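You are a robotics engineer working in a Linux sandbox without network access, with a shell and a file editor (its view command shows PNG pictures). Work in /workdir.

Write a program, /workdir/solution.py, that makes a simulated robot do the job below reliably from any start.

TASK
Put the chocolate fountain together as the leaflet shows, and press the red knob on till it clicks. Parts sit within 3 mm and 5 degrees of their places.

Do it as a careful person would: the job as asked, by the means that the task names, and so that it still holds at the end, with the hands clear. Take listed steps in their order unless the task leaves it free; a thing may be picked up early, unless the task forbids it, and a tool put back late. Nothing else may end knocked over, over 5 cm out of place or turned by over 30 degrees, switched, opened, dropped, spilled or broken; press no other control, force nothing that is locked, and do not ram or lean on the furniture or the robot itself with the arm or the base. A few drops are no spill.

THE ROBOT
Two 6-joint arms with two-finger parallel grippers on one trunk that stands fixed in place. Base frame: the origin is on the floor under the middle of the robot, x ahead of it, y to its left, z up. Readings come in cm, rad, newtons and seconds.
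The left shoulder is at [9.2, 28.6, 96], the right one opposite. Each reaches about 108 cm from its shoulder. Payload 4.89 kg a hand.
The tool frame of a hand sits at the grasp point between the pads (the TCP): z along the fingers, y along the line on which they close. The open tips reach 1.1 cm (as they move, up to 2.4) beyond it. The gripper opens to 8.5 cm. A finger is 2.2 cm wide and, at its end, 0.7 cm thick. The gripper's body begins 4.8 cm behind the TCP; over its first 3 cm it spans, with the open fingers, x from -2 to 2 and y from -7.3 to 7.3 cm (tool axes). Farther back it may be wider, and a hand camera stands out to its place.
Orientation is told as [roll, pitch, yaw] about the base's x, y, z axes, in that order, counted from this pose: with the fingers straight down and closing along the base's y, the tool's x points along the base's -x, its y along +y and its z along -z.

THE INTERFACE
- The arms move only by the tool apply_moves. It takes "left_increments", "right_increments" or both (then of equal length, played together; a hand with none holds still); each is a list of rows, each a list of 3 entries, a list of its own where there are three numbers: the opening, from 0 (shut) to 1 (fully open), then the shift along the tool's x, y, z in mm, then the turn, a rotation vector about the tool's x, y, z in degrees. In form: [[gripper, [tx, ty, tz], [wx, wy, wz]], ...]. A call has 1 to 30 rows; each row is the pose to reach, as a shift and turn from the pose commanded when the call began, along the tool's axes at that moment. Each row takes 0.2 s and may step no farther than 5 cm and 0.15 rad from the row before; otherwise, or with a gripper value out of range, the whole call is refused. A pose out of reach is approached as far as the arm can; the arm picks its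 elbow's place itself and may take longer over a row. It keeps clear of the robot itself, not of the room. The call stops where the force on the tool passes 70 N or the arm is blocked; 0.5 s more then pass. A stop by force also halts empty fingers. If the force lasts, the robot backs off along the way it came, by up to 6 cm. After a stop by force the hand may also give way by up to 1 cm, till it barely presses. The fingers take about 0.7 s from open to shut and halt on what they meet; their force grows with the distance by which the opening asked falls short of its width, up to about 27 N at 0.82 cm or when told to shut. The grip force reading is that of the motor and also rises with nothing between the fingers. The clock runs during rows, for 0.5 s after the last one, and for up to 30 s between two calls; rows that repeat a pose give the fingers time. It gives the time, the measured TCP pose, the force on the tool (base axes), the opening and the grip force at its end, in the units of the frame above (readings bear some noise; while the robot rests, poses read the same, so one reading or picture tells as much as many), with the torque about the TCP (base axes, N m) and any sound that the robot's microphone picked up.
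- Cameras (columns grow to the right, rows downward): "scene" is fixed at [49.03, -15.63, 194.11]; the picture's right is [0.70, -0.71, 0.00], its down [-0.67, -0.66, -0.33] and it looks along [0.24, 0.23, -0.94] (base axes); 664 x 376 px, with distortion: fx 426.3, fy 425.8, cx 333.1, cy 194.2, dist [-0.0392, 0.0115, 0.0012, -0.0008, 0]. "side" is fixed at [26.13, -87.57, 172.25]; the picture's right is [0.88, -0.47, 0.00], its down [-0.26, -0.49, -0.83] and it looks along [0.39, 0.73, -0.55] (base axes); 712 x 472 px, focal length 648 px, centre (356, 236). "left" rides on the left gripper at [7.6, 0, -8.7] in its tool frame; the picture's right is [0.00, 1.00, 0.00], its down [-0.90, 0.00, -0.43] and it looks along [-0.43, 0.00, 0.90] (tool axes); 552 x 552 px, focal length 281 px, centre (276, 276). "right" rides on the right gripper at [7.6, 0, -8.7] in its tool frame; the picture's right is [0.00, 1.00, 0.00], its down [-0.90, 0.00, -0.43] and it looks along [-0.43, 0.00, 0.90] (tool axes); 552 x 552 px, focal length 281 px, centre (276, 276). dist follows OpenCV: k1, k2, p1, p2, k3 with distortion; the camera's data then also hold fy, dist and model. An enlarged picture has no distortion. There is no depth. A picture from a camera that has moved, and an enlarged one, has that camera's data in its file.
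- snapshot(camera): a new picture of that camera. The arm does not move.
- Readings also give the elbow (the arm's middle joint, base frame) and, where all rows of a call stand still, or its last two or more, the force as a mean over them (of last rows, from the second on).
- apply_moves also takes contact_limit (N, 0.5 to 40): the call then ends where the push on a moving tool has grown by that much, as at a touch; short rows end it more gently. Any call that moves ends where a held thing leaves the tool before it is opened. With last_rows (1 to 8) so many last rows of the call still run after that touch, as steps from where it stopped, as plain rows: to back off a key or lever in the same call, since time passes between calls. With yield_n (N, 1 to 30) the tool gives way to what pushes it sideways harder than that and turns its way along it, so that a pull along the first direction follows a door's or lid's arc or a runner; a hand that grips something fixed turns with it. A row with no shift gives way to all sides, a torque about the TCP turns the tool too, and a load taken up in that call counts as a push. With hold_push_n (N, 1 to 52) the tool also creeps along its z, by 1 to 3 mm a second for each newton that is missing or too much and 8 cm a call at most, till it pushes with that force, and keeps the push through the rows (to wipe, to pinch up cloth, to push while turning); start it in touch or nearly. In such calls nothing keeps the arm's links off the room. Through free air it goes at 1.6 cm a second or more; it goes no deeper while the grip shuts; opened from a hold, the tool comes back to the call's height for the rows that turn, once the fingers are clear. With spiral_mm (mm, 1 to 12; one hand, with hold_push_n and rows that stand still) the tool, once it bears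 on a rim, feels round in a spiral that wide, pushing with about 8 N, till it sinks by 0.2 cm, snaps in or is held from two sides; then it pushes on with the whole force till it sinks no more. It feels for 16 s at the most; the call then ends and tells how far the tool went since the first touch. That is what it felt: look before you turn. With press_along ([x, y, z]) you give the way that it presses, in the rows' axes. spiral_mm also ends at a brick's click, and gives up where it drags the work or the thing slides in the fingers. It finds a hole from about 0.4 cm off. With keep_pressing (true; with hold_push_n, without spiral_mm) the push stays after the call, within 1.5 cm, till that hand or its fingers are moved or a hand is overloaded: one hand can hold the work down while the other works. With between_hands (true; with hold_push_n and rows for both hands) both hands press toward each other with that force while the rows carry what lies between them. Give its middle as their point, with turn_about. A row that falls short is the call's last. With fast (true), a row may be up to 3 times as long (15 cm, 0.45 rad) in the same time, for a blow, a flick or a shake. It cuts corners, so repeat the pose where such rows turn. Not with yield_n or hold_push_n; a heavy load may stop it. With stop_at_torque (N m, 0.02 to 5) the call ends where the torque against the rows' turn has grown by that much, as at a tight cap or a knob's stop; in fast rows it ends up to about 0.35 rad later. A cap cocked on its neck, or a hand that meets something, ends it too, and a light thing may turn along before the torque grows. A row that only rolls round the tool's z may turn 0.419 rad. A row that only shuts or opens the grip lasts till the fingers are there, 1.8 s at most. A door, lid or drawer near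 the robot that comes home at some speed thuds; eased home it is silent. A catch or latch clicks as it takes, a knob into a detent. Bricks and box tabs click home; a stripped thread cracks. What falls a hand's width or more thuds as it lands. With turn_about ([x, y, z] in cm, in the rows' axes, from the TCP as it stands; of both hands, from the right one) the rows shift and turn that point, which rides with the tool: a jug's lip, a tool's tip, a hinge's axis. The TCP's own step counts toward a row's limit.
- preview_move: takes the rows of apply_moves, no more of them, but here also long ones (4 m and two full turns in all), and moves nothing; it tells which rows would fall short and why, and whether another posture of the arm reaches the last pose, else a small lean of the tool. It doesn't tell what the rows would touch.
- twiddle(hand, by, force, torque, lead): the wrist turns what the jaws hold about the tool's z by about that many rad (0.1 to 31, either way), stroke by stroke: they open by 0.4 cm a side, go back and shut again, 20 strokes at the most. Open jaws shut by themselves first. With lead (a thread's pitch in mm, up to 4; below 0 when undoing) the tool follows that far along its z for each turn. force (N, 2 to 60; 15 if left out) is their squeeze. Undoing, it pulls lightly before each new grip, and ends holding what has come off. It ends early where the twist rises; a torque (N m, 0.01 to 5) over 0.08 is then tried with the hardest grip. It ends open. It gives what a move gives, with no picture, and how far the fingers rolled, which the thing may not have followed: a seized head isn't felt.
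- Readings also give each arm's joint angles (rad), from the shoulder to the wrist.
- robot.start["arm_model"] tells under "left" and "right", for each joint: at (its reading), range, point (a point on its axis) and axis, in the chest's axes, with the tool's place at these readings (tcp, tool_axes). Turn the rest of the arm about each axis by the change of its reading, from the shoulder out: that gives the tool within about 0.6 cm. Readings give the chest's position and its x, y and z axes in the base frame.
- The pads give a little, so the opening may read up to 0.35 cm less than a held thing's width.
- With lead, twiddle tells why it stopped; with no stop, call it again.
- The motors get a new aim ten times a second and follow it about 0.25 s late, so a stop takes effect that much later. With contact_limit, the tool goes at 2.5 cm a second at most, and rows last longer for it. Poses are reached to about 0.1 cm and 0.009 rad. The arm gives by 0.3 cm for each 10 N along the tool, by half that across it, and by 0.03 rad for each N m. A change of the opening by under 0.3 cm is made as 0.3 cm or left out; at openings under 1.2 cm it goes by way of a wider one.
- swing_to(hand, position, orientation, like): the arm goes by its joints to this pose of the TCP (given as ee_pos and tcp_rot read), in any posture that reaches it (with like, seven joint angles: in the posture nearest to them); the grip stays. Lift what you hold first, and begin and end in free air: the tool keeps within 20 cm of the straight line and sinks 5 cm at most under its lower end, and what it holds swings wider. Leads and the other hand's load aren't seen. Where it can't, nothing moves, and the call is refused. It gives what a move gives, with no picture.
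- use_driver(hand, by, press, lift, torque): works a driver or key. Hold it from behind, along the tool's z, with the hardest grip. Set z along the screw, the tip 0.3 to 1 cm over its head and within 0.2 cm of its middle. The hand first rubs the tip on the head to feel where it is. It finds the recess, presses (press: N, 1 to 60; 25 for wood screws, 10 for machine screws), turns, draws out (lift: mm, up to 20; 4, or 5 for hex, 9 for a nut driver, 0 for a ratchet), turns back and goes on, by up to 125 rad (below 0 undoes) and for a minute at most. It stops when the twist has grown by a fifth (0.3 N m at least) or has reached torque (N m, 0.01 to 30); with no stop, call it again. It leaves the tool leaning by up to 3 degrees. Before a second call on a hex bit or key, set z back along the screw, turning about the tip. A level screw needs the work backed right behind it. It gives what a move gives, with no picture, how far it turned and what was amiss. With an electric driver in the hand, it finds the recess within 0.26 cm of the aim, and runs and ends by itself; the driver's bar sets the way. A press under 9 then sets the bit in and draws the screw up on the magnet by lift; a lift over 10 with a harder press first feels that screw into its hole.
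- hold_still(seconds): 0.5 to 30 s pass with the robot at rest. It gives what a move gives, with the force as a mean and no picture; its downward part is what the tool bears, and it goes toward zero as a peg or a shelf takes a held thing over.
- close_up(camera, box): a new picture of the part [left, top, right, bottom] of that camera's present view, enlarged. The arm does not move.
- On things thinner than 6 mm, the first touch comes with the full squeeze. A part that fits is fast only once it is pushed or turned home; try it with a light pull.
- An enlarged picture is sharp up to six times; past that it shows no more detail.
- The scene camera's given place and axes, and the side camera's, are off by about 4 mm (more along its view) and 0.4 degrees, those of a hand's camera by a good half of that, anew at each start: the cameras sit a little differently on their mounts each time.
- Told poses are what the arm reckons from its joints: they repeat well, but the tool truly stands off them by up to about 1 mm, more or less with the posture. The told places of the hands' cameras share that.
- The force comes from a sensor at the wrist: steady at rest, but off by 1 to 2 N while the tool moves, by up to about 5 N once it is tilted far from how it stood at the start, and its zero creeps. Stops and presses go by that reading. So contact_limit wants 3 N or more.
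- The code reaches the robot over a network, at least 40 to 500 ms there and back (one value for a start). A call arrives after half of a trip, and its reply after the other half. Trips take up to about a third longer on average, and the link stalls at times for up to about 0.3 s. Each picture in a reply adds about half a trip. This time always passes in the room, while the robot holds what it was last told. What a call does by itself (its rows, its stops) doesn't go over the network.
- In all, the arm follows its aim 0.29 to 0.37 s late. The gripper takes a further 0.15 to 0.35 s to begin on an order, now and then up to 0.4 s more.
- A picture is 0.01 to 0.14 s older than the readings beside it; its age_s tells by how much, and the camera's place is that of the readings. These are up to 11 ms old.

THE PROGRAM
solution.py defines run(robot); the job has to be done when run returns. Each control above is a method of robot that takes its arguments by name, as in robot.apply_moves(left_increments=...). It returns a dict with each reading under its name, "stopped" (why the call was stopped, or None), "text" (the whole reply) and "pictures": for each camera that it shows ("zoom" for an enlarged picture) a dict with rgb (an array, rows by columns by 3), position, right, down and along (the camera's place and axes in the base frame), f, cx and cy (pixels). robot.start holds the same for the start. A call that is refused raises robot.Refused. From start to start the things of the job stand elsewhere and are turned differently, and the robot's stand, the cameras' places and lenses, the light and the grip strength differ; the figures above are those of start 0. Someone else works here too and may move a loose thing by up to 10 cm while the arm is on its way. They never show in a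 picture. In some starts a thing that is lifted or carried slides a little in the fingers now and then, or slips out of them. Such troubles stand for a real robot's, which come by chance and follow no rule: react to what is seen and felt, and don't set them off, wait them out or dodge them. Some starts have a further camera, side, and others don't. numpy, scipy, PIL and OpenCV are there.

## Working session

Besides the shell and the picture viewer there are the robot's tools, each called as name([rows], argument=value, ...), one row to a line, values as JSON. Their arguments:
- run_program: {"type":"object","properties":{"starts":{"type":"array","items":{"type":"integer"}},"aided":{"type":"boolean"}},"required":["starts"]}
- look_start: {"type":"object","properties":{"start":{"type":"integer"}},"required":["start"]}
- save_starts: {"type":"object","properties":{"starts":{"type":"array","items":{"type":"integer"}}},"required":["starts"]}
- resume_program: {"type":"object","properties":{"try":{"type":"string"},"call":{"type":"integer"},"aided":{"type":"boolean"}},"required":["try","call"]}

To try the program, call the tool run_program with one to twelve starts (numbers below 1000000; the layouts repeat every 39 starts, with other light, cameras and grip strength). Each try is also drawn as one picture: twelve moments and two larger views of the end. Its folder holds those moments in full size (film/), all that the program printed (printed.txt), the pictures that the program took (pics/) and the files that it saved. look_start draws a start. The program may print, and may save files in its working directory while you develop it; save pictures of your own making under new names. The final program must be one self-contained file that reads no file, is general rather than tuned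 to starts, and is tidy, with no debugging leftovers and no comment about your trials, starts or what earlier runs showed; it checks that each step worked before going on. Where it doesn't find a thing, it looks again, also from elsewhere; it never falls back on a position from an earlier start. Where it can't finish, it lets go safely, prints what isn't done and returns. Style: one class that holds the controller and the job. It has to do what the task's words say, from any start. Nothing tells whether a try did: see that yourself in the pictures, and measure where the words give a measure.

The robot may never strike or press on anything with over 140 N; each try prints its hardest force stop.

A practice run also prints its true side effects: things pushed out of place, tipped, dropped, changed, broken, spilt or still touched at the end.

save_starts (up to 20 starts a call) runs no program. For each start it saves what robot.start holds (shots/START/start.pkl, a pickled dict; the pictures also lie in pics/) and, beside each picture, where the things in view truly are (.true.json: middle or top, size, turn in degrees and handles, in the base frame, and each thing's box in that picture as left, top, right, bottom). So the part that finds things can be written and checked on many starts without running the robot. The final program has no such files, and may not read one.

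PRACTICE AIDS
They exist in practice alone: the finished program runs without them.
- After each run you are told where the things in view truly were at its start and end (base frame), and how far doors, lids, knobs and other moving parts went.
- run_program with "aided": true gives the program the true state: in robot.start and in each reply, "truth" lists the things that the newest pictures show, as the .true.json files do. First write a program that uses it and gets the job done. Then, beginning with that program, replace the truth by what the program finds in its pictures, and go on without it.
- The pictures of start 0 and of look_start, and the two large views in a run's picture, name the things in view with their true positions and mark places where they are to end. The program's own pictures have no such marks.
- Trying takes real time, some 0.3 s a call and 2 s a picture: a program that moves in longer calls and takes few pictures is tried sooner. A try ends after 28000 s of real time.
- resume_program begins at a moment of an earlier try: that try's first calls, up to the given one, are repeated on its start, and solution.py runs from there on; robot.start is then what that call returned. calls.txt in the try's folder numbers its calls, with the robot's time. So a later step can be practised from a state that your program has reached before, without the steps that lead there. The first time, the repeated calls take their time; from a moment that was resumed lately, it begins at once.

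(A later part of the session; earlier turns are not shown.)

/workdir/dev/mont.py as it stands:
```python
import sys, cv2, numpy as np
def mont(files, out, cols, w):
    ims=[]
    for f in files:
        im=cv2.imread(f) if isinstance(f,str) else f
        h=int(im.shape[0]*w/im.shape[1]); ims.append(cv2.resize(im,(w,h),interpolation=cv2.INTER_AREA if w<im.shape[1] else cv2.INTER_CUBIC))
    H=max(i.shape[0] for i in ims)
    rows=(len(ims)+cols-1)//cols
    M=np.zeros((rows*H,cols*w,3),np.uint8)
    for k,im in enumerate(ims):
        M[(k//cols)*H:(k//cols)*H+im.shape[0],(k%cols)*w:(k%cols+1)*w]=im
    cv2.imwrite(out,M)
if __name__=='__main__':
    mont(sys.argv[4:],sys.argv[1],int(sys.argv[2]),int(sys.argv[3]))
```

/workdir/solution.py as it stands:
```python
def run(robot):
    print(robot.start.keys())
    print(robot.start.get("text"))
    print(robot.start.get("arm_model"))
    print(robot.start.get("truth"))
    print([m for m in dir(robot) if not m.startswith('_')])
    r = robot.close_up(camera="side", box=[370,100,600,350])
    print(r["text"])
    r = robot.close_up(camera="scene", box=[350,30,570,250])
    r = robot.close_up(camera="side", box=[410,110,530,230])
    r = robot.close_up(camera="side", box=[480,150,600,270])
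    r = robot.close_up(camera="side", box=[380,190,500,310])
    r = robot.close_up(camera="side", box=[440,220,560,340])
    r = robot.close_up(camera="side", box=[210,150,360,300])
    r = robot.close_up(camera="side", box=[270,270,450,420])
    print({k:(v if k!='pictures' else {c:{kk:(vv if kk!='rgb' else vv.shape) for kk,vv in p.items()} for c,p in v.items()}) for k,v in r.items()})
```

View /workdir/pics/m2.png

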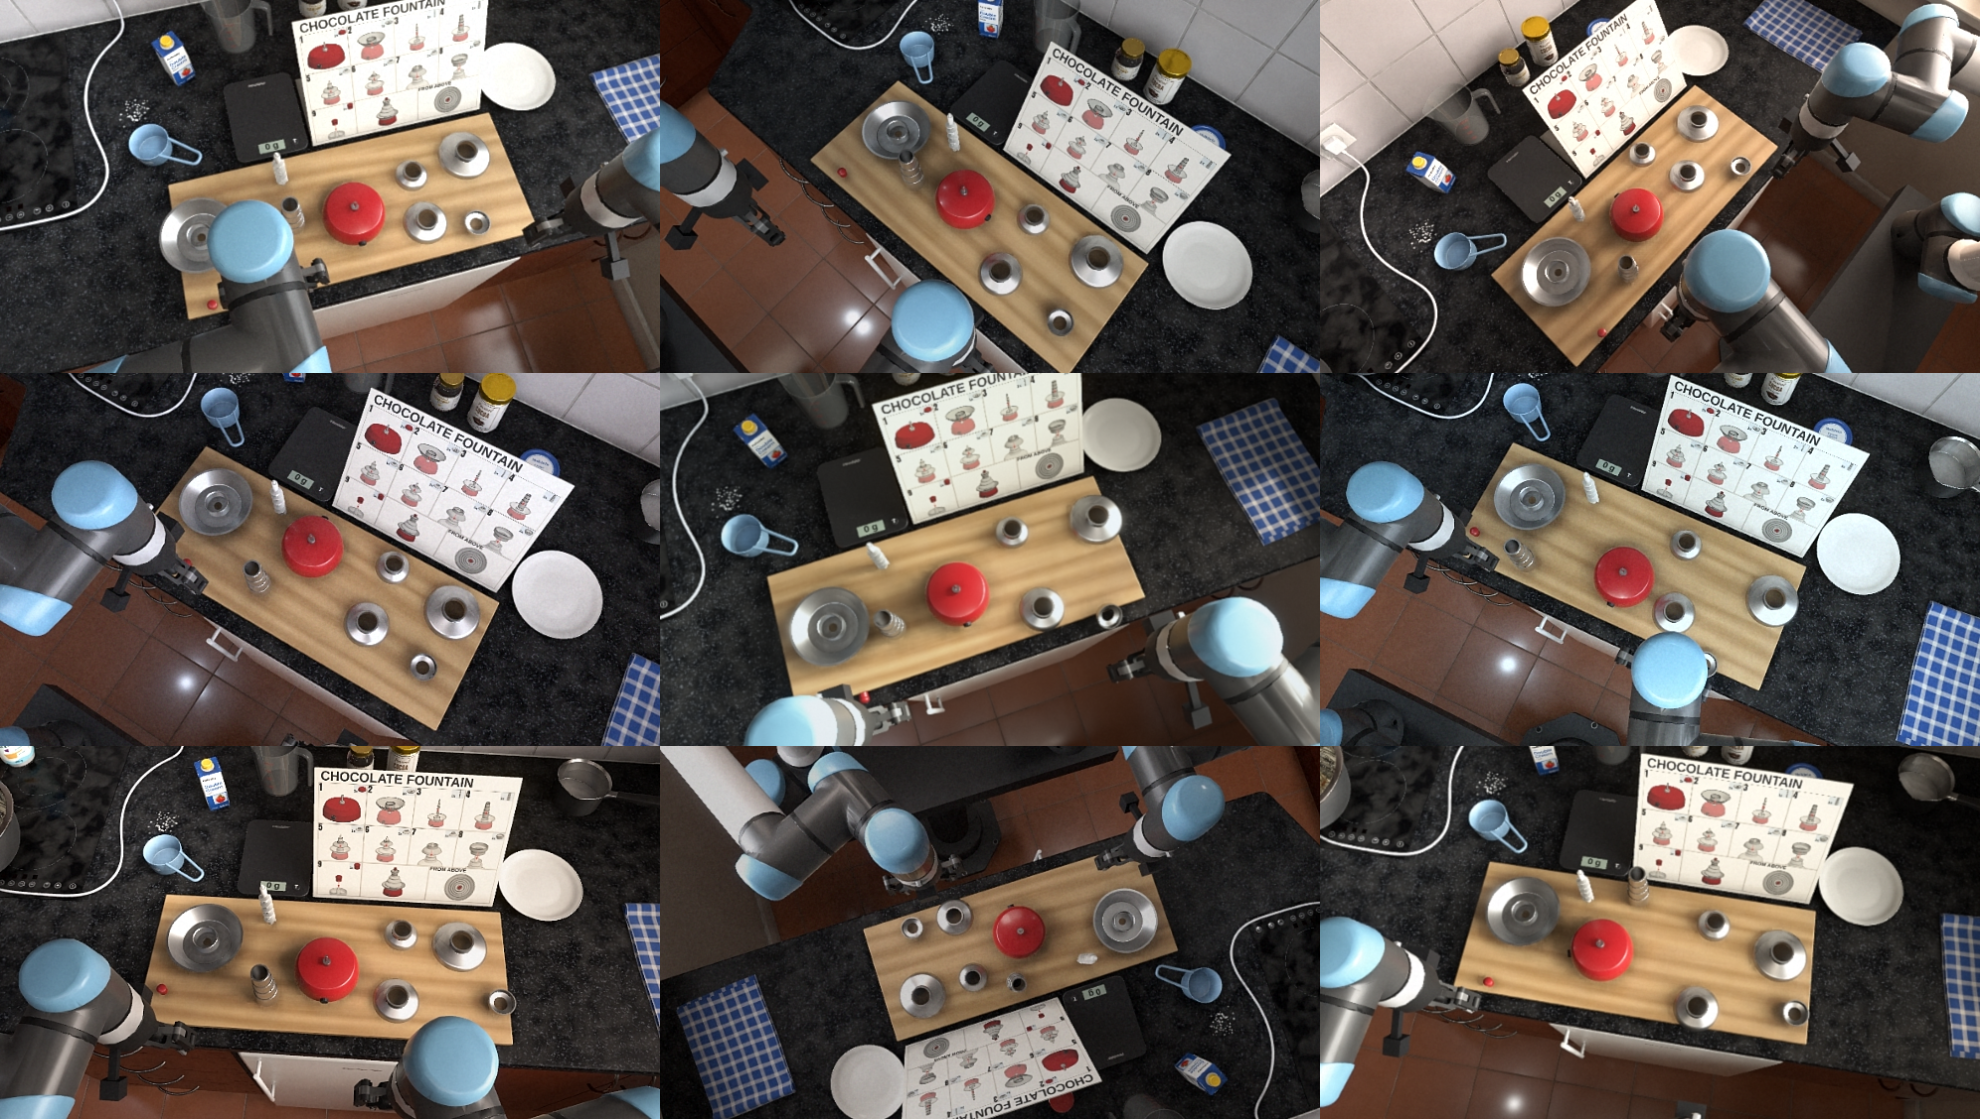

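```bash
cd /workdir; cat > dev/kin.py <<'EOF'
import numpy as np
from scipy.spatial.transform import Rotation as Rot
DOWN=np.diag([-1.,1.,-1.])
def rotv(v): return Rot.from_rotvec(v).as_matrix()
def logv(R): return Rot.from_matrix(R).as_rotvec()
def rpy2R(r): return Rot.from_euler('xyz',r).as_matrix()@DOWN
def R2rpy(R): return Rot.from_matrix(R@DOWN).as_euler('xyz')
def tool(yaw,tilt=0):
    """yaw deg: direction in which the camera looks; tilt>0: camera side rises (fingers point to the camera's side)"""
    return rotv([0,0,np.radians(yaw)])@rotv([0,np.radians(tilt),0])@DOWN
class Arm:
    def __init__(s,m,chest,axes):
        A=np.array(axes).T; c=np.array(chest); k=[0,1,3,4,5,6]
        s.at=np.array(m['at'])[k]; s.rng=np.array(m['range'])[k]
        s.pt=np.array(m['point'])[k]@A.T+c; ax=np.array(m['axis'])[k]@A.T; s.ax=ax/np.linalg.norm(ax,axis=1)[:,None]
        s.tcp=A@np.array(m['tcp'])+c; s.R=A@np.array(m['tool_axes']).T
    def fk(s,q):
        R=np.eye(3); t=np.zeros(3); P=[];A=[]
        for i in range(6):
            P.append(R@s.pt[i]+t); A.append(R@s.ax[i])
            Q=rotv(s.ax[i]*(q[i]-s.at[i])); t=t+R@(s.pt[i]-Q@s.pt[i]); R=R@Q
        return R@s.tcp+t,R@s.R,np.array(P),np.array(A)
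    def ik(s,p,R,q,n=60):
        q=np.array(q,float)
        for _ in range(n):
            p0,R0,P,A=s.fk(q); e=np.r_[(p-p0)/30,logv(R@R0.T)]
            if np.abs(e).max()<1e-4: return q
            J=np.vstack([np.cross(A,p0-P).T/30,A.T])
            d=np.linalg.solve(J.T@J+1e-4*np.eye(6),J.T@e); q+=d*min(1,.3/np.abs(d).max())
        return None
EOF
cat > dev/t1.py <<'EOF'
import sys,pickle; sys.path.insert(0,'dev')
from kin import *
s=pickle.load(open('shots/0/start.pkl','rb'))
np.set_printoptions(precision=2,suppress=True,linewidth=160)
for h,p in (('right',[77,-10,94.5]),('left',[72,20,94.5])):
    a=Arm(s['arm_model'][h],s['chest position'],s['chest axes'])
    for sg in (1,-1):
        q=a.at.copy()
        for y in range(0,300,15):
            q=a.ik(np.array(p),tool(sg*y,0),q)
            q2=q.copy()
            for t in range(0,66,5):
                q2=a.ik(np.array(p),tool(sg*y,t),q2) if q2 is not None else None
            if q2 is None: print(h,sg*y,None); continue
            _,R,P,A=a.fk(q2)
            ok=((q2>a.rng[:,0])&(q2<a.rng[:,1])).all()
            if y%30==0: print(h,sg*y,'q7 down %.2f'%q[5],q2,ok,'fing',R[:,2],'w1',P[3],'w2',P[4])
EOF
python3 dev/t1.py
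```

```text
right 0 None
right 15 None
right 30 None
right 45 None
right 60 None
right 75 None
right 90 None
right 120 q7 down -1.84 [ 0.53  0.88  1.17  2.03  2.71 -1.55] True fing [ 0.45 -0.78 -0.42] w1 [ 63.88  -7.03 104.93] w2 [ 57.42   3.91 104.93]
right 150 q7 down -2.37 [ 0.49  0.83  1.51  3.19  2.45 -2.55] True fing [ 0.78 -0.45 -0.42] w1 [ 58.15 -13.36  97.23] w2 [52.17 -2.15 97.23]
right 180 q7 down -2.89 [ 0.35  0.75  1.75  3.61  1.88 -2.99] True fing [ 0.91 -0.   -0.42] w1 [ 55.21 -23.46  95.77] w2 [ 50.89 -11.51  95.76]
right 210 q7 down -3.41 [ 0.14  0.71  1.83  3.65  1.23 -3.31] False fing [ 0.78  0.45 -0.42] w1 [ 55.38 -34.18  95.79] w2 [ 53.56 -21.61  95.79]
right 240 q7 down -3.94 [-0.01  0.73  1.73  3.27  0.66 -3.78] False fing [ 0.45  0.78 -0.42] w1 [ 59.09 -41.66  97.45] w2 [ 59.17 -28.95  97.45]
right 270 q7 down -4.46 [-0.05  0.72  1.45  2.07  0.44 -4.82] False fing [ 0.    0.91 -0.42] w1 [ 66.47 -44.16 105.73] w2 [ 67.06 -31.46 105.73]
right 0 None
right -15 None
right -30 None
right -45 None
right -60 q7 down 1.30 [-0.    1.03  0.7   0.9   0.67  0.63] True fing [-0.45  0.78 -0.42] w1 [ 81.12 -41.67 112.07] w2 [ 81.18 -28.96 112.07]
right -90 q7 down 1.82 [-0.05  0.72  1.45  2.07  0.44  1.46] True fing [ 0.    0.91 -0.42] w1 [ 66.47 -44.16 105.73] w2 [ 67.06 -31.46 105.73]
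right -120 q7 down 2.34 [-0.01  0.73  1.73  3.27  0.66  2.5 ] True fing [ 0.45  0.78 -0.42] w1 [ 59.09 -41.66  97.45] w2 [ 59.17 -28.95  97.45]
right -150 q7 down 2.87 [0.14 0.71 1.83 3.65 1.23 2.97] True fing [ 0.78  0.45 -0.42] w1 [ 55.38 -34.18  95.79] w2 [ 53.56 -21.61  95.79]
right -180 q7 down 3.39 [0.35 0.75 1.75 3.61 1.88 3.29] False fing [ 0.91 -0.   -0.42] w1 [ 55.21 -23.46  95.77] w2 [ 50.89 -11.51  95.76]
right -210 q7 down 3.92 [0.49 0.83 1.51 3.19 2.45 3.74] False fing [ 0.78 -0.45 -0.42] w1 [ 58.15 -13.36  97.23] w2 [52.17 -2.15 97.23]
right -240 q7 down 4.44 [0.53 0.88 1.17 2.03 2.71 4.74] False fing [ 0.45 -0.78 -0.42] w1 [ 63.88  -7.03 104.93] w2 [ 57.42   3.91 104.93]
right -270 None
right -285 None
left 0 None
left 15 None
left 30 None
left 60 q7 down 1.17 [-0.14  0.86  1.    0.94  0.77  0.5 ] True fing [-0.45 -0.78 -0.42] w1 [ 75.25  50.75 112.68] w2 [ 76.97  38.17 112.69]
left 90 q7 down 1.70 [-0.2   0.59  1.6   1.78  0.48  1.12] True fing [ 0.   -0.91 -0.42] w1 [ 60.45  52.51 108.71] w2 [ 63.01  40.08 108.71]
left 120 q7 down 2.22 [-0.19  0.58  1.97  3.16  0.54  2.26] True fing [ 0.45 -0.78 -0.42] w1 [50.58 49.91 98.99] w2 [52.99 37.44 98.99]
left 150 q7 down 2.75 [-0.05  0.6   2.08  3.74  1.06  2.87] True fing [ 0.78 -0.45 -0.42] w1 [47.51 43.4  95.99] w2 [48.15 30.72 95.98]
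left 180 q7 down 3.27 [0.19 0.63 2.03 3.79 1.74 3.22] False fing [ 0.91 -0.   -0.42] w1 [48.22 33.27 95.69] w2 [45.85 20.8  95.69]
left 210 q7 down 3.79 [0.38 0.69 1.83 3.45 2.36 3.63] False fing [ 0.78  0.45 -0.42] w1 [52.09 23.05 96.72] w2 [47.42 11.24 96.72]
left 240 q7 down 4.32 [0.44 0.7  1.57 2.44 2.7  4.52] False fing [ 0.45  0.78 -0.42] w1 [ 57.58  16.7  103.03] w2 [ 52.12   5.24 103.03]
left 270 q7 down 4.84 [0.42 0.89 0.97 1.15 2.55 5.52] False fing [ 0.    0.91 -0.42] w1 [ 70.24  12.73 111.29] w2 [ 65.09   1.13 111.29]
left 0 None
left -15 None
left -30 None
left -45 None
left -60 None
left -90 q7 down -1.44 [ 0.42  0.89  0.97  1.15  2.55 -0.76] True fing [ 0.    0.91 -0.42] w1 [ 70.24  12.73 111.29] w2 [ 65.09   1.13 111.29]
left -120 q7 down -1.97 [ 0.44  0.7   1.57  2.44  2.7  -1.76] True fing [ 0.45  0.78 -0.42] w1 [ 57.58  16.7  103.03] w2 [ 52.12   5.24 103.03]
left -150 q7 down -2.49 [ 0.38  0.69  1.83  3.45  2.36 -2.65] True fing [ 0.78  0.45 -0.42] w1 [52.09 23.05 96.72] w2 [47.42 11.24 96.72]
left -180 q7 down -3.01 [ 0.19  0.63  2.03  3.79  1.74 -3.06] False fing [ 0.91 -0.   -0.42] w1 [48.22 33.27 95.69] w2 [45.85 20.8  95.69]
left -210 q7 down -3.54 [-0.05  0.6   2.08  3.74  1.06 -3.41] False fing [ 0.78 -0.45 -0.42] w1 [47.51 43.4  95.99] w2 [48.15 30.72 95.98]
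left -240 q7 down -4.06 [-0.19  0.58  1.97  3.16  0.54 -4.03] False fing [ 0.45 -0.78 -0.42] w1 [50.58 49.91 98.99] w2 [52.99 37.44 98.99]
left -270 q7 down -4.58 [-0.2   0.59  1.6   1.78  0.48 -5.17] False fing [ 0.   -0.91 -0.42] w1 [ 60.45  52.51 108.71] w2 [ 63.01  40.08 108.71]
```

```bash
cd /workdir; cat > dev/base.py <<'EOF'
import pickle
class Dev:
    def __init__(s,robot):
        s.robot=robot; s.r=dict(robot.start); s.grip={h:min(1,s.r[h+'_finger_gap']/8.5) for h in('left','right')}; s.n=0
        s.truth={t['name']:t for t in robot.start.get('truth',[])}
    def upd(s,r):
        s.r.update(r); s.n+=1
        for t in r.get('truth',[]): s.truth[t['name']]=t
        return r
    def pose(s,h): return np.array(s.r[h+'_ee_pos']),rpy2R(s.r[h+'_tcp_rot'])
    def move(s,h,p=None,R=None,g=None,step=4.,**kw):
        while True:
            p0,R0=s.pose(h); p1=p0 if p is None else np.array(p,float); R1=R0 if R is None else R
            if g is not None: s.grip[h]=g
            d=R0.T@(p1-p0); w=logv(R0.T@R1)
            n=max(1,int(np.ceil(max(np.linalg.norm(d)/step,np.linalg.norm(w)/.14))))
            rows=[[s.grip[h],list(d*10*k/n),list(np.degrees(w)*k/n)] for k in range(1,min(n,30)+1)]
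            r=s.upd(s.robot.apply_moves(**{h+'_increments':rows},**kw))
            if n<=30 or r['stopped']: return r
    def zoom(s,cam,pic,P,rad):
        v=np.array(P)-pic['position']; z=v@pic['along']
        u=pic['cx']+pic['f']*(v@pic['right'])/z; w=pic['cy']+pic['f']*(v@pic['down'])/z; k=pic['f']*rad/np.linalg.norm(v)
        H,W=pic['rgb'].shape[:2]
        return s.upd(s.robot.close_up(camera=cam,box=[int(max(0,u-k)),int(max(0,w-k)),int(min(W,u+k)),int(min(H,w+k))]))['pictures']['zoom']
    def snap(s,h): return s.upd(s.robot.snapshot(camera=h))['pictures'][h]
    def view(s,h,P,yaw,tilt,dist,off=20):
        """camera at dist from P, P lying off degrees above the picture's middle"""
        R=tool(yaw,tilt); a=np.radians(25.5-off); d=R@np.array([-np.sin(a),0,np.cos(a)])
        return np.array(P)-d*dist-R@np.array([7.6,0,-8.7]),R
EOF
cat > dev/e1.py <<'EOF'
def run(robot):
    import os; print(os.getcwd(), os.path.exists('/workdir/dev'))
    d=Dev(robot); T={k:np.array(v['centre']) for k,v in d.truth.items()}
    S={k:v['size'] for k,v in d.truth.items()}
    r=d.move('right',[40,-25,126]); print(r['text']); print(list(r['pictures']))
    for h,names in (('left',['red auger knob','chocolate basin','fountain tower','white auger','fountain base']),('right',['small tier','medium tier','large tier','crown cup'])):
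        for n in names:
            for yaw,tilt,dist in ((0,0,30),(0,-35,26)):
                p,R=d.view(h,T[n],yaw,tilt,dist)
                d.move(h,p,R); pic=d.snap(h)
                z=d.zoom(h,pic,T[n],max(S[n])*.62)
                print(d.n,n,yaw,tilt,p,d.pose(h)[0])
        d.move(h,[45,35 if h=='left' else -25,126],tool(0))
EOF
cat dev/kin.py dev/base.py dev/e1.py > solution.py
```

```text
(no output)
```

run_program(starts=[16], aided=true)

```text
start 16: the program ran to its end; ended at 46 s after 57 calls; force stops 0; side effects: none; picture: runs/003_start16/film.png
truly, at the start (base frame, cm): fountain base middle [75.2, -2.0, 95.7], turned -90.0 degrees; chocolate basin middle [81.0, 25.0, 92.8], turned -90.0 degrees; white auger middle [87.0, 11.5, 99.2], turned -90.0 degrees; fountain tower middle [69.3, 10.1, 97.9], turned 100.0 degrees; large tier middle [83.5, -31.0, 92.9], turned -90.0 degrees; medium tier middle [70.0, -17.0, 92.9], turned -90.0 degrees; small tier middle [85.5, -18.0, 92.9], turned -90.0 degrees; crown cup middle [70.2, -38.7, 92.6], turned 89.0 degrees; red auger knob middle [69.0, 32.4, 92.4], turned -106.0 degrees; pastry board middle [77.5, -2.0, 91.7], turned -90.0 degrees
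truly, at the end (base frame, cm): fountain base middle [75.2, -2.0, 95.7], turned -90.0 degrees; chocolate basin middle [81.0, 25.0, 92.8], turned -90.0 degrees; white auger middle [87.0, 11.5, 99.2], turned -90.0 degrees; fountain tower middle [69.3, 10.1, 97.9], turned 100.0 degrees; large tier middle [83.5, -31.0, 92.9], turned -90.0 degrees; medium tier middle [70.0, -17.0, 92.9], turned -90.0 degrees; small tier middle [85.5, -18.0, 92.9], turned -90.0 degrees; crown cup middle [70.2, -38.7, 92.6], turned 89.0 degrees; red auger knob middle [69.0, 32.4, 92.4], turned -106.0 degrees
truly, parts that move: kitchen scale tare button slides from 0 (shut) to 2 (open) mm: -0 at the start, -0 to -0 on the way, -0 at the end; top baking drawer slides from 0 (shut) to 380 (open) mm: 0 at the start, 0 to 0 on the way, 0 at the end; hob power key slides from 0 (shut) to 2 (open) mm: -0 at the start, -0 to -0 on the way, -0 at the end; hob plus key slides from 0 (shut) to 2 (open) mm: -0 at the start, -0 to -0 on the way, -0 at the end; dial turns from 0 (shut) to 355 (open) degrees: 0 at the start, 0 to 0 on the way, 0 at the end
/workdir/runs/003_start16 True
time_s: 1.6
left_ee_pos: [51.51, 22.24, 117.67]
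left_tcp_rot: [0.002, 0.0, 0.0]
left_wrist_force: [-0.4, -0.2, -0.2]
left_moment: [0.03, -0.06, 0.0]
left_finger_gap: 8.5
left_gripper_force: 0.1
left_joint angles: [0.136, -0.03, 0.0, 1.513, 1.484, 1.573, 0.136]
left_elbow: [4.7, 41.51, 138.5]
right_ee_pos: [39.95, -24.94, 126.03]
right_tcp_rot: [0.002, -0.003, 0.0]
right_wrist_force: [-0.4, -0.3, 0.0]
right_moment: [0.03, 0.0, -0.02]
right_finger_gap: 8.5
right_gripper_force: 0.0
right_joint angles: [0.103, -0.272, 0.0, 1.497, 1.229, 1.569, 0.103]
right_elbow: [-5.43, -42.53, 136.91]
right joints allow a turn about the tool's z of: [2.967, -3.142]
chest position: [-0.01, 0.0, 96.02]
chest axes: [[1.0, -0.0001, 0.0001], [0.0001, 1.0, 0.0], [-0.0001, 0.0, 1.0]]
[]
4 red auger knob 0 0 [ 73.72462742  32.4        113.56188595] [ 73.73  32.43 113.58]
7 red auger knob 0 -35 [ 63.33002128  32.4        109.40311324] [ 63.34  32.37 109.33]
10 chocolate basin 0 0 [ 85.72462742  25.         113.96188595] [ 85.36  25.17 113.8 ]
13 chocolate basin 0 -35 [ 75.33002128  25.         109.80311324] [ 75.3   25.01 109.76]
16 fountain tower 0 0 [ 74.02462742  10.1        119.06188595] [ 73.94  10.03 119.05]
19 fountain tower 0 -35 [ 63.63002128  10.1        114.90311324] [ 63.69  10.16 114.94]
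22 white auger 0 0 [ 91.72462742  11.5        120.36188595] [ 83.47  11.15 118.64]
25 white auger 0 -35 [ 81.33002128  11.5        116.20311324] [ 81.28  11.53 116.31]
28 fountain base 0 0 [ 79.92462742  -2.         116.86188595] [ 80.18   1.99 116.64]
31 fountain base 0 -35 [ 69.53002128  -2.         112.70311324] [ 69.57  -1.99 112.71]
35 small tier 0 0 [ 90.22462742 -18.         114.06188595] [ 82.9  -19.1  115.59]
38 small tier 0 -35 [ 79.83002128 -18.         109.90311324] [ 79.79 -18.02 109.95]
41 medium tier 0 0 [ 74.72462742 -17.         114.06188595] [ 74.77 -16.9  114.04]
44 medium tier 0 -35 [ 64.33002128 -17.         109.90311324] [ 64.28 -17.12 109.88]
47 large tier 0 0 [ 88.22462742 -31.         114.06188595] [ 87.19 -30.4  113.82]
50 large tier 0 -35 [ 77.83002128 -31.         109.90311324] [ 77.81 -31.06 110.01]
53 crown cup 0 0 [ 74.92462742 -38.7        113.76188595] [ 74.94 -38.66 113.79]
56 crown cup 0 -35 [ 64.53002128 -38.7        109.60311324] [ 64.49 -38.75 109.57]
```

```bash
cd /workdir; ls runs/003_start16/pics | grep zoom.png | tr '\n' ' '; P=runs/003_start16/pics; python3 dev/mont.py pics/m1.png 3 552 $(ls $P/*zoom.png | head -6); python3 dev/mont.py pics/m2.png 3 552 $(ls $P/*zoom.png | tail -n +7 | head -6); python3 dev/mont.py pics/m3.png 3 552 $(ls $P/*zoom.png | tail -n +13)
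```

```text
004_zoom.png 008_zoom.png 011_zoom.png 014_zoom.png 018_zoom.png 021_zoom.png 024_zoom.png 028_zoom.png 031_zoom.png 034_zoom.png 039_zoom.png 043_zoom.png 046_zoom.png 049_zoom.png 053_zoom.png 056_zoom.png 059_zoom.png 063_zoom.png 
```

View /workdir/pics/m1.png

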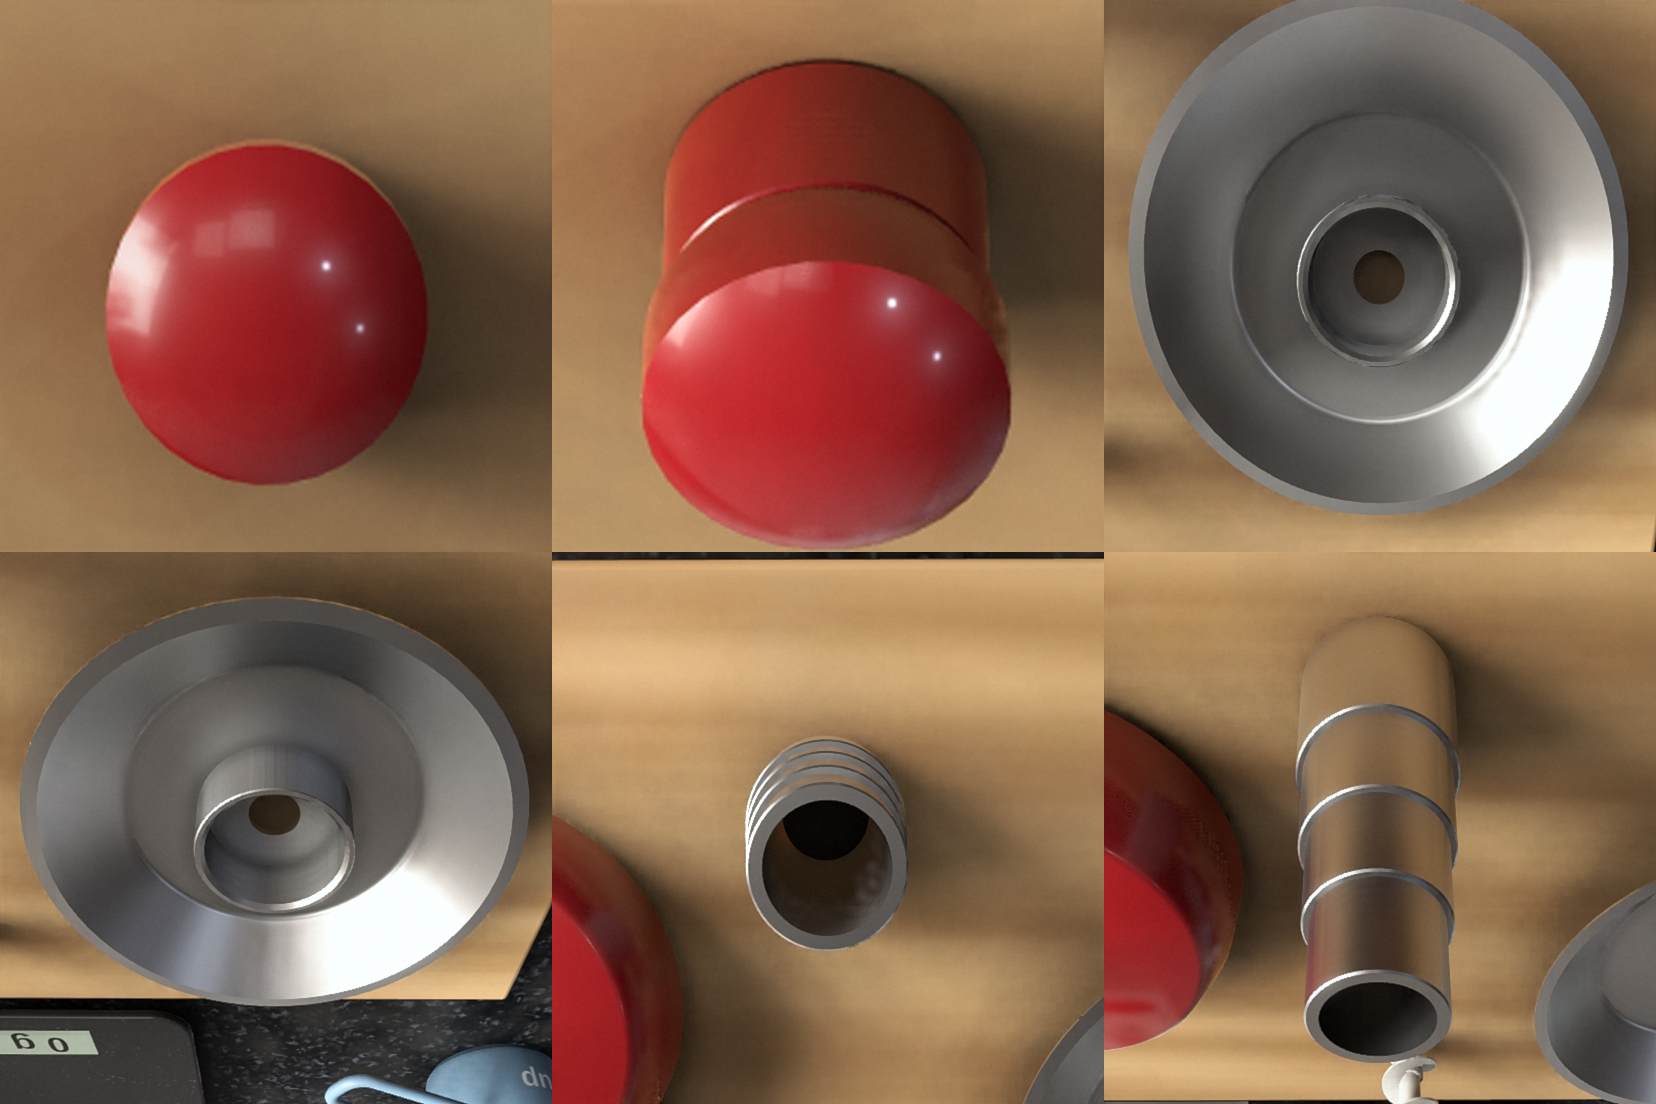

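View /workdir/pics/m2.png

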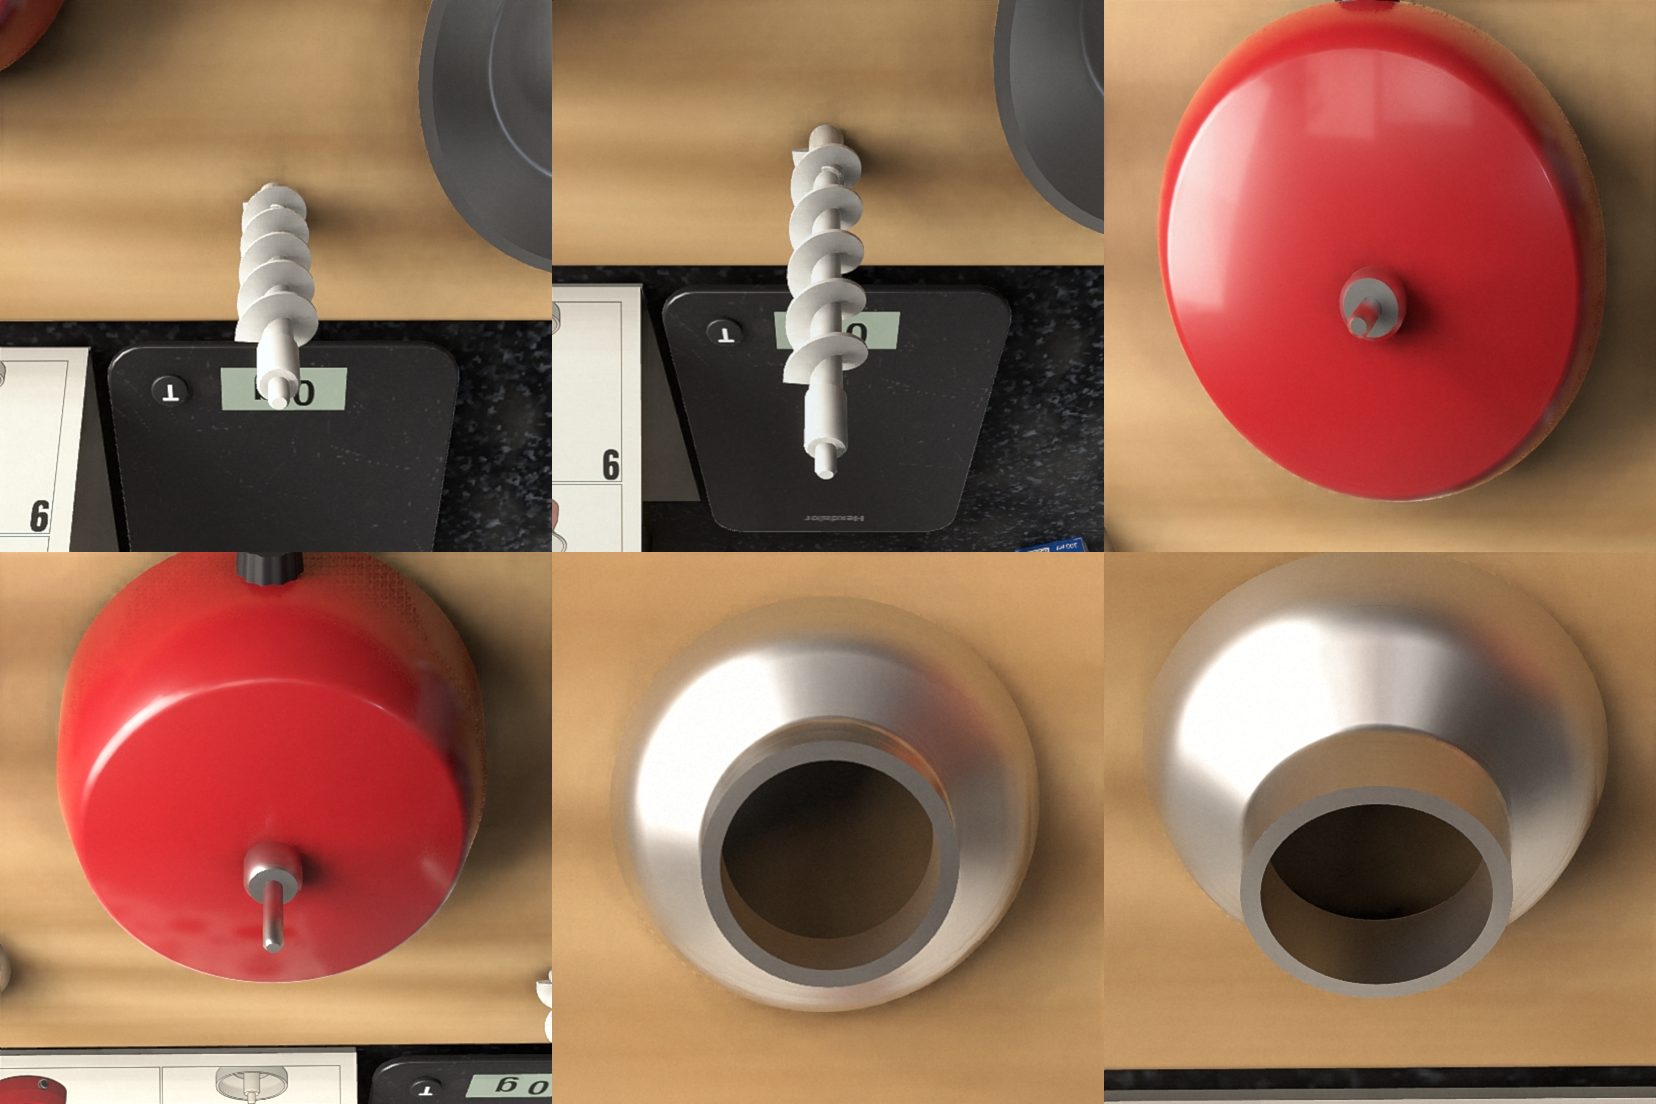

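View /workdir/pics/m3.png

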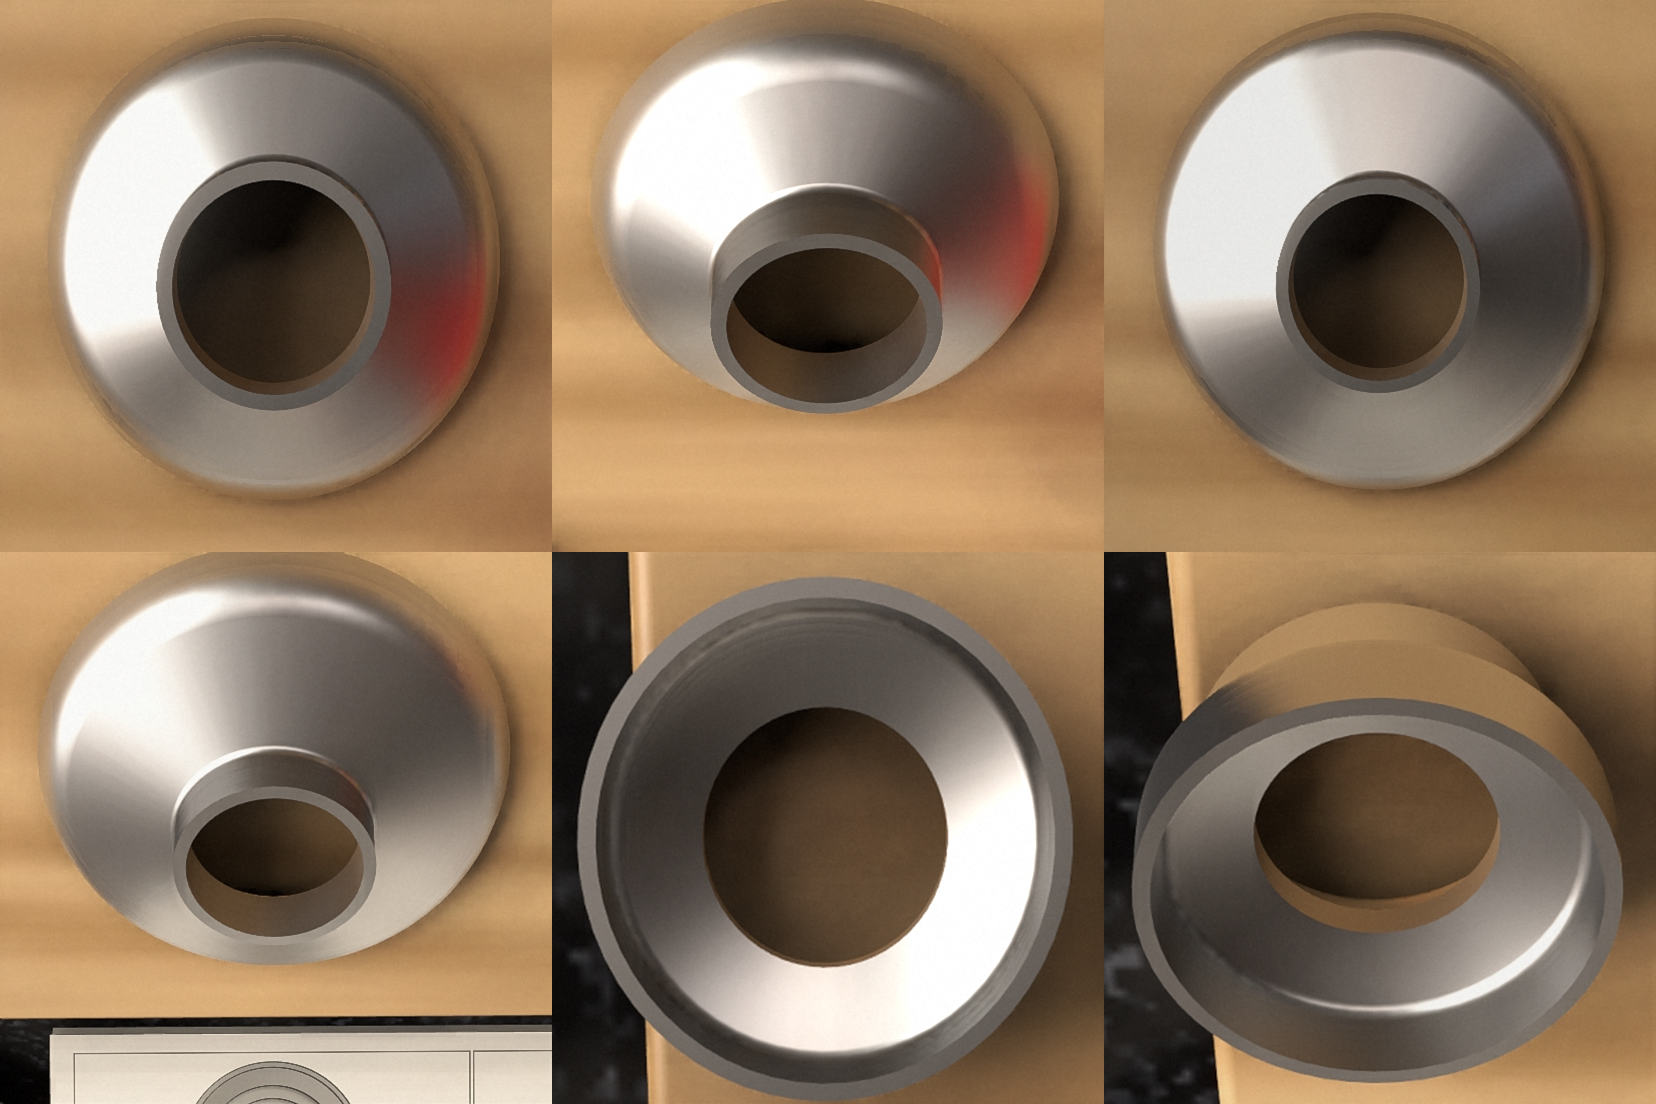

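```bash
cd /workdir; cat > dev/e2.py <<'EOF'
def run(robot):
    d=Dev(robot); T={k:np.array(v['centre']) for k,v in d.truth.items()}
    S={k:v['size'] for k,v in d.truth.items()}
    out=[]
    def shoot(h,names,pic):
        for n in names:
            P=T[n]; rad=max(S[n])*.62
            if n=='fountain base':
                z=d.zoom(h,pic,P+[0,0,2.5],3); out.append((h,'shaft',z))
            if n=='white auger':
                for dz in (-5.5,5.5):
                    z=d.zoom(h,pic,P+[0,0,dz],3); out.append((h,n,z))
            z=d.zoom(h,pic,P,rad); out.append((h,n,z))
    L=['red auger knob','chocolate basin','fountain tower','white auger','fountain base']; Rr=['small tier','medium tier','large tier','crown cup']
    d.move('right',[40,-35,126])
    for h,names in (('left',L),('right',Rr)):
        for n in names:
            for yaw,tilt,dist in ((0,-20,30),(70,-10,30),(-70,-10,30),(140,20,34),(-140,20,34)):
                if abs(yaw)>100: d.move(h,R=tool(yaw/2)) if abs(d.r[h+'_tcp_rot'][2]-np.radians(yaw))>3 else None
                if yaw==-140: d.move(h,R=tool(0)); d.move(h,R=tool(-70))
                if yaw==0: d.move(h,R=tool(0))
                if n in('white auger','fountain tower'): dist+=2
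                p,R=d.view(h,T[n],yaw,tilt,dist)
                p[2]=max(p[2],113)
                d.move(h,p,R); shoot(h,[n],d.snap(h))
        d.move(h,[40,35 if h=='left' else -25,126],tool(0))
        for n in names:
            y=T[n][1]
            d.move(h,[42,y,115],tool(0,-55)); d.move(h,[45,y,101],tool(0,-55)); shoot(h,[n],d.snap(h))
        d.move(h,[42,y,120]);d.move(h,[40,45 if h=='left' else -25,126],tool(0))
    pickle.dump((out,T),open('views.pkl','wb'))
EOF
cat dev/kin.py dev/base.py dev/e2.py > solution.py
```

```text
(no output)
```

run_program(starts=[19], aided=true)

```text
start 19: the program crashed; ended at 60 s after 45 calls; force stops 0; side effects: none; picture: runs/004_start19/film.png
truly, at the start (base frame, cm): fountain base middle [56.5, -0.6, 95.7], turned -106.0 degrees; chocolate basin middle [66.0, 25.0, 92.8], turned -90.0 degrees; white auger middle [72.0, 11.5, 99.2], turned -90.0 degrees; fountain tower middle [72.8, -5.5, 97.9], turned 85.0 degrees; large tier middle [66.2, -37.8, 92.9], turned 63.0 degrees; medium tier middle [55.0, -17.0, 92.9], turned -90.0 degrees; small tier middle [70.5, -18.0, 92.9], turned -90.0 degrees; crown cup middle [51.8, -28.9, 92.6], turned -74.0 degrees; red auger knob middle [50.8, 31.7, 92.4], turned 133.0 degrees; pastry board middle [62.5, -2.0, 91.7], turned -90.0 degrees; leaflet middle [89.5, -18.5, 103.3], turned -90.0 degrees
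truly, at the end (base frame, cm): fountain base middle [56.5, -0.6, 95.7], turned -106.0 degrees; chocolate basin middle [66.0, 25.0, 92.8], turned -90.0 degrees; white auger middle [72.0, 11.5, 99.2], turned -90.0 degrees; fountain tower middle [72.8, -5.5, 97.9], turned 85.0 degrees; large tier middle [66.2, -37.8, 92.9], turned 63.0 degrees; medium tier middle [55.0, -17.0, 92.9], turned -90.0 degrees; small tier middle [70.5, -18.0, 92.9], turned -90.0 degrees; crown cup middle [51.8, -28.9, 92.6], turned -74.0 degrees; red auger knob middle [50.8, 31.7, 92.4], turned 133.0 degrees; measuring cup middle [85.4, 35.3, 92.8], turned -125.0 degrees; top baking drawer middle [64.5, 46.5, 75.6], slid to 0.0 (shut 0.0, open 38.0); hob power key middle [79.4, 60.5, 90.3], slid to -0.0 (shut 0.0, open 0.2); pastry board middle [62.5, -2.0, 91.7], turned -90.0 degrees; kitchen scale tare button middle [81.4, 6.5, 91.9], slid to -0.0 (shut 0.0, open 0.2)
truly, parts that move: top baking drawer slides from 0 (shut) to 380 (open) mm: 0 at the start, 0 to 0 on the way, 0 at the end; kitchen scale tare button slides from 0 (shut) to 2 (open) mm: -0 at the start, -0 to -0 on the way, -0 at the end; hob power key slides from 0 (shut) to 2 (open) mm: -0 at the start, -0 to -0 on the way, -0 at the end
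Traceback (most recent call last):
  File "solution.py", line 84, in run
    d.move(h,p,R); shoot(h,[n],d.snap(h))
                   ~~~~~^^^^^^^^^^^^^^^^^
  File "solution.py", line 72, in shoot
    z=d.zoom(h,pic,P,rad); out.append((h,n,z))
  File "solution.py", line 54, in zoom
    return s.upd(s.robot.close_up(camera=cam,box=[int(max(0,u-k)),int(max(0,w-k)),int(min(W,u+k)),int(min(H,w+k))]))['pictures']['zoom']
                 ~~~~~~~~~~~~~~~~^^^^^^^^^^^^^^^^^^^^^^^^^^^^^^^^^^^^^^^^^^^^^^^^^^^^^^^^^^^^^^^^^^^^^^^^^^^^^^^^^^
Refused: 584 is not a number from 0 to 552
```

```bash
cd /workdir; cat >> dev/kin.py <<'EOF'
def aik(h,p,R):
    m=np.array([1,-1,1.]) if h=='left' else np.ones(3)
    x,y,z=R[:,0]*m,R[:,1]*m*m[1],R[:,2]*m
    W=np.array(p)*m-24.2*z-[6,-42,96]
    rho=np.hypot(*W[:2]); q1=np.arctan2(W[1],W[0])-np.arcsin(13.4/rho)
    n=np.array([-np.sin(q1),np.cos(q1),0]); e=np.array([np.cos(q1),np.sin(q1),0])
    u=np.cross(z,n); u/=np.linalg.norm(u); V=W-10*u; a,b=V@e,V[2]
    c=(a*a+b*b-42.5**2-39.2**2)/(2*42.5*39.2)
    if c>.97: return None
    q4=np.arccos(c); q2=np.arctan2(a,b)-np.arctan2(39.2*np.sin(q4),42.5+39.2*c)
    q5=q2+q4+np.pi/2-np.arctan2(u@e,u[2]); q5=(q5+1.3)%(2*np.pi)-1.3
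    q=np.array([q1,q2,q4,q5,np.arccos(z@n),np.arctan2(y@u,-x@u)])
    return q if abs(q[5])<3 and q4<2.8 and .25<q[4]<2.9 else None
EOF
cat >> dev/base.py <<'EOF'
    def jmove(s,h,p,R,g=None):
        q1=aik(h,p,R)
        if q1 is None: print('no ik',h,p); return False
        if g is not None: s.grip[h]=g
        A=Arm(s.robot.start.get('arm_model',s.r.get('arm_model'))[h],[0,0,96],np.eye(3))
        q0=np.array(s.r[h+'_joint angles'])[[0,1,3,4,5,6]]
        n=2
        while True:
            W=[A.fk(q0+(q1-q0)*k/n)[:2] for k in range(n+1)]
            W[0]=s.pose(h); W[-1]=(np.array(p,float),R)
            if all(np.linalg.norm(a[0]-b[0])<4.3 and np.linalg.norm(logv(a[1].T@b[1]))<.13 for a,b in zip(W,W[1:])): break
            n+=1
        W=W[1:]
        while W:
            p0,R0=s.pose(h)
            r=s.upd(s.robot.apply_moves(**{h+'_increments':[[s.grip[h],list(R0.T@(a-p0)*10),list(np.degrees(logv(R0.T@b)))] for a,b in W[:30]]}))
            W=W[30:]
            if r['stopped']: print(r['text']); return False
        if np.linalg.norm(s.pose(h)[0]-p)>.3: print('short',p,s.pose(h)[0],q1,r['text'][-400:])
        return True
EOF
cat > dev/e2.py <<'EOF'
def run(robot):
    d=Dev(robot); T={k:np.array(v['centre']) for k,v in d.truth.items() if 'size' in v}
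    S={k:v['size'] for k,v in d.truth.items() if 'size' in v}
    out=[]
    def shoot(h,names,pic):
        for n in names:
          try:
            P=T[n]; rad=max(S[n])*.62
            if n=='fountain base':
                z=d.zoom(h,pic,P+[0,0,2.5],3); out.append((h,'shaft',z))
            if n=='white auger':
                for dz in (-5.5,5.5):
                    z=d.zoom(h,pic,P+[0,0,dz],3); out.append((h,n,z))
            z=d.zoom(h,pic,P,rad); out.append((h,n,z))
          except robot.Refused as e: print(n,e)
    L=['red auger knob','chocolate basin','fountain tower','white auger','fountain base']; Rr=['small tier','medium tier','large tier','crown cup']
    d.move('right',[35,-45,126])
    for h,names in (('left',L),('right',Rr)):
        for yaw,tilt,dist in ((0,-20,30),(70,-10,30),(140,20,34),(-70,-10,30),(-140,20,34)):
            for n in names:
                p,R=d.view(h,T[n],yaw,tilt,dist+2*(n in('white auger','fountain tower')))
                p[2]=max(p[2],115)
                if d.jmove(h,p,R): shoot(h,[n],d.snap(h))
        d.jmove(h,[40,35 if h=='left' else -25,126],tool(0))
        for n in names:
            y=T[n][1]
            d.jmove(h,[40,y,118],tool(0,-55)); d.move(h,[40,y,103],tool(0,-55)); shoot(h,[n],d.snap(h))
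        d.move(h,[40,y,120]);d.jmove(h,[35,50 if h=='left' else -45,126],tool(0))
    pickle.dump((out,T),open('views.pkl','wb'))
EOF
cat dev/kin.py dev/base.py dev/e2.py > solution.py; python3 -c "
import sys,pickle; sys.path.insert(0,'dev')
from kin import *
s=pickle.load(open('shots/0/start.pkl','rb'))
for h in ('left','right'):
    print(aik(h,s[h+'_ee_pos'],tool(0)),s[h+'_joint angles'])
print(aik('left',[72,20,94.5],tool(-120,65)),aik('right',[77,-10,94.5],tool(-120,65)))
"
```

```text
[-0.23502668 -0.1896358   1.47089605  1.28126025  1.57079633 -0.23502668] [-0.236, -0.188, 0.0, 1.47, 1.281, 1.571, -0.236]
[ 0.49299793 -0.10402985  1.36906996  1.26504011  1.57079633  0.49299793] [0.494, -0.103, 0.0, 1.368, 1.265, 1.571, 0.492]
[ 0.44369488  0.70475329  1.56877358  2.44305606  2.69846746 -1.75804874] [-0.00657155  0.72653282  1.72834471  3.2694058   0.66349183  2.50243625]
```

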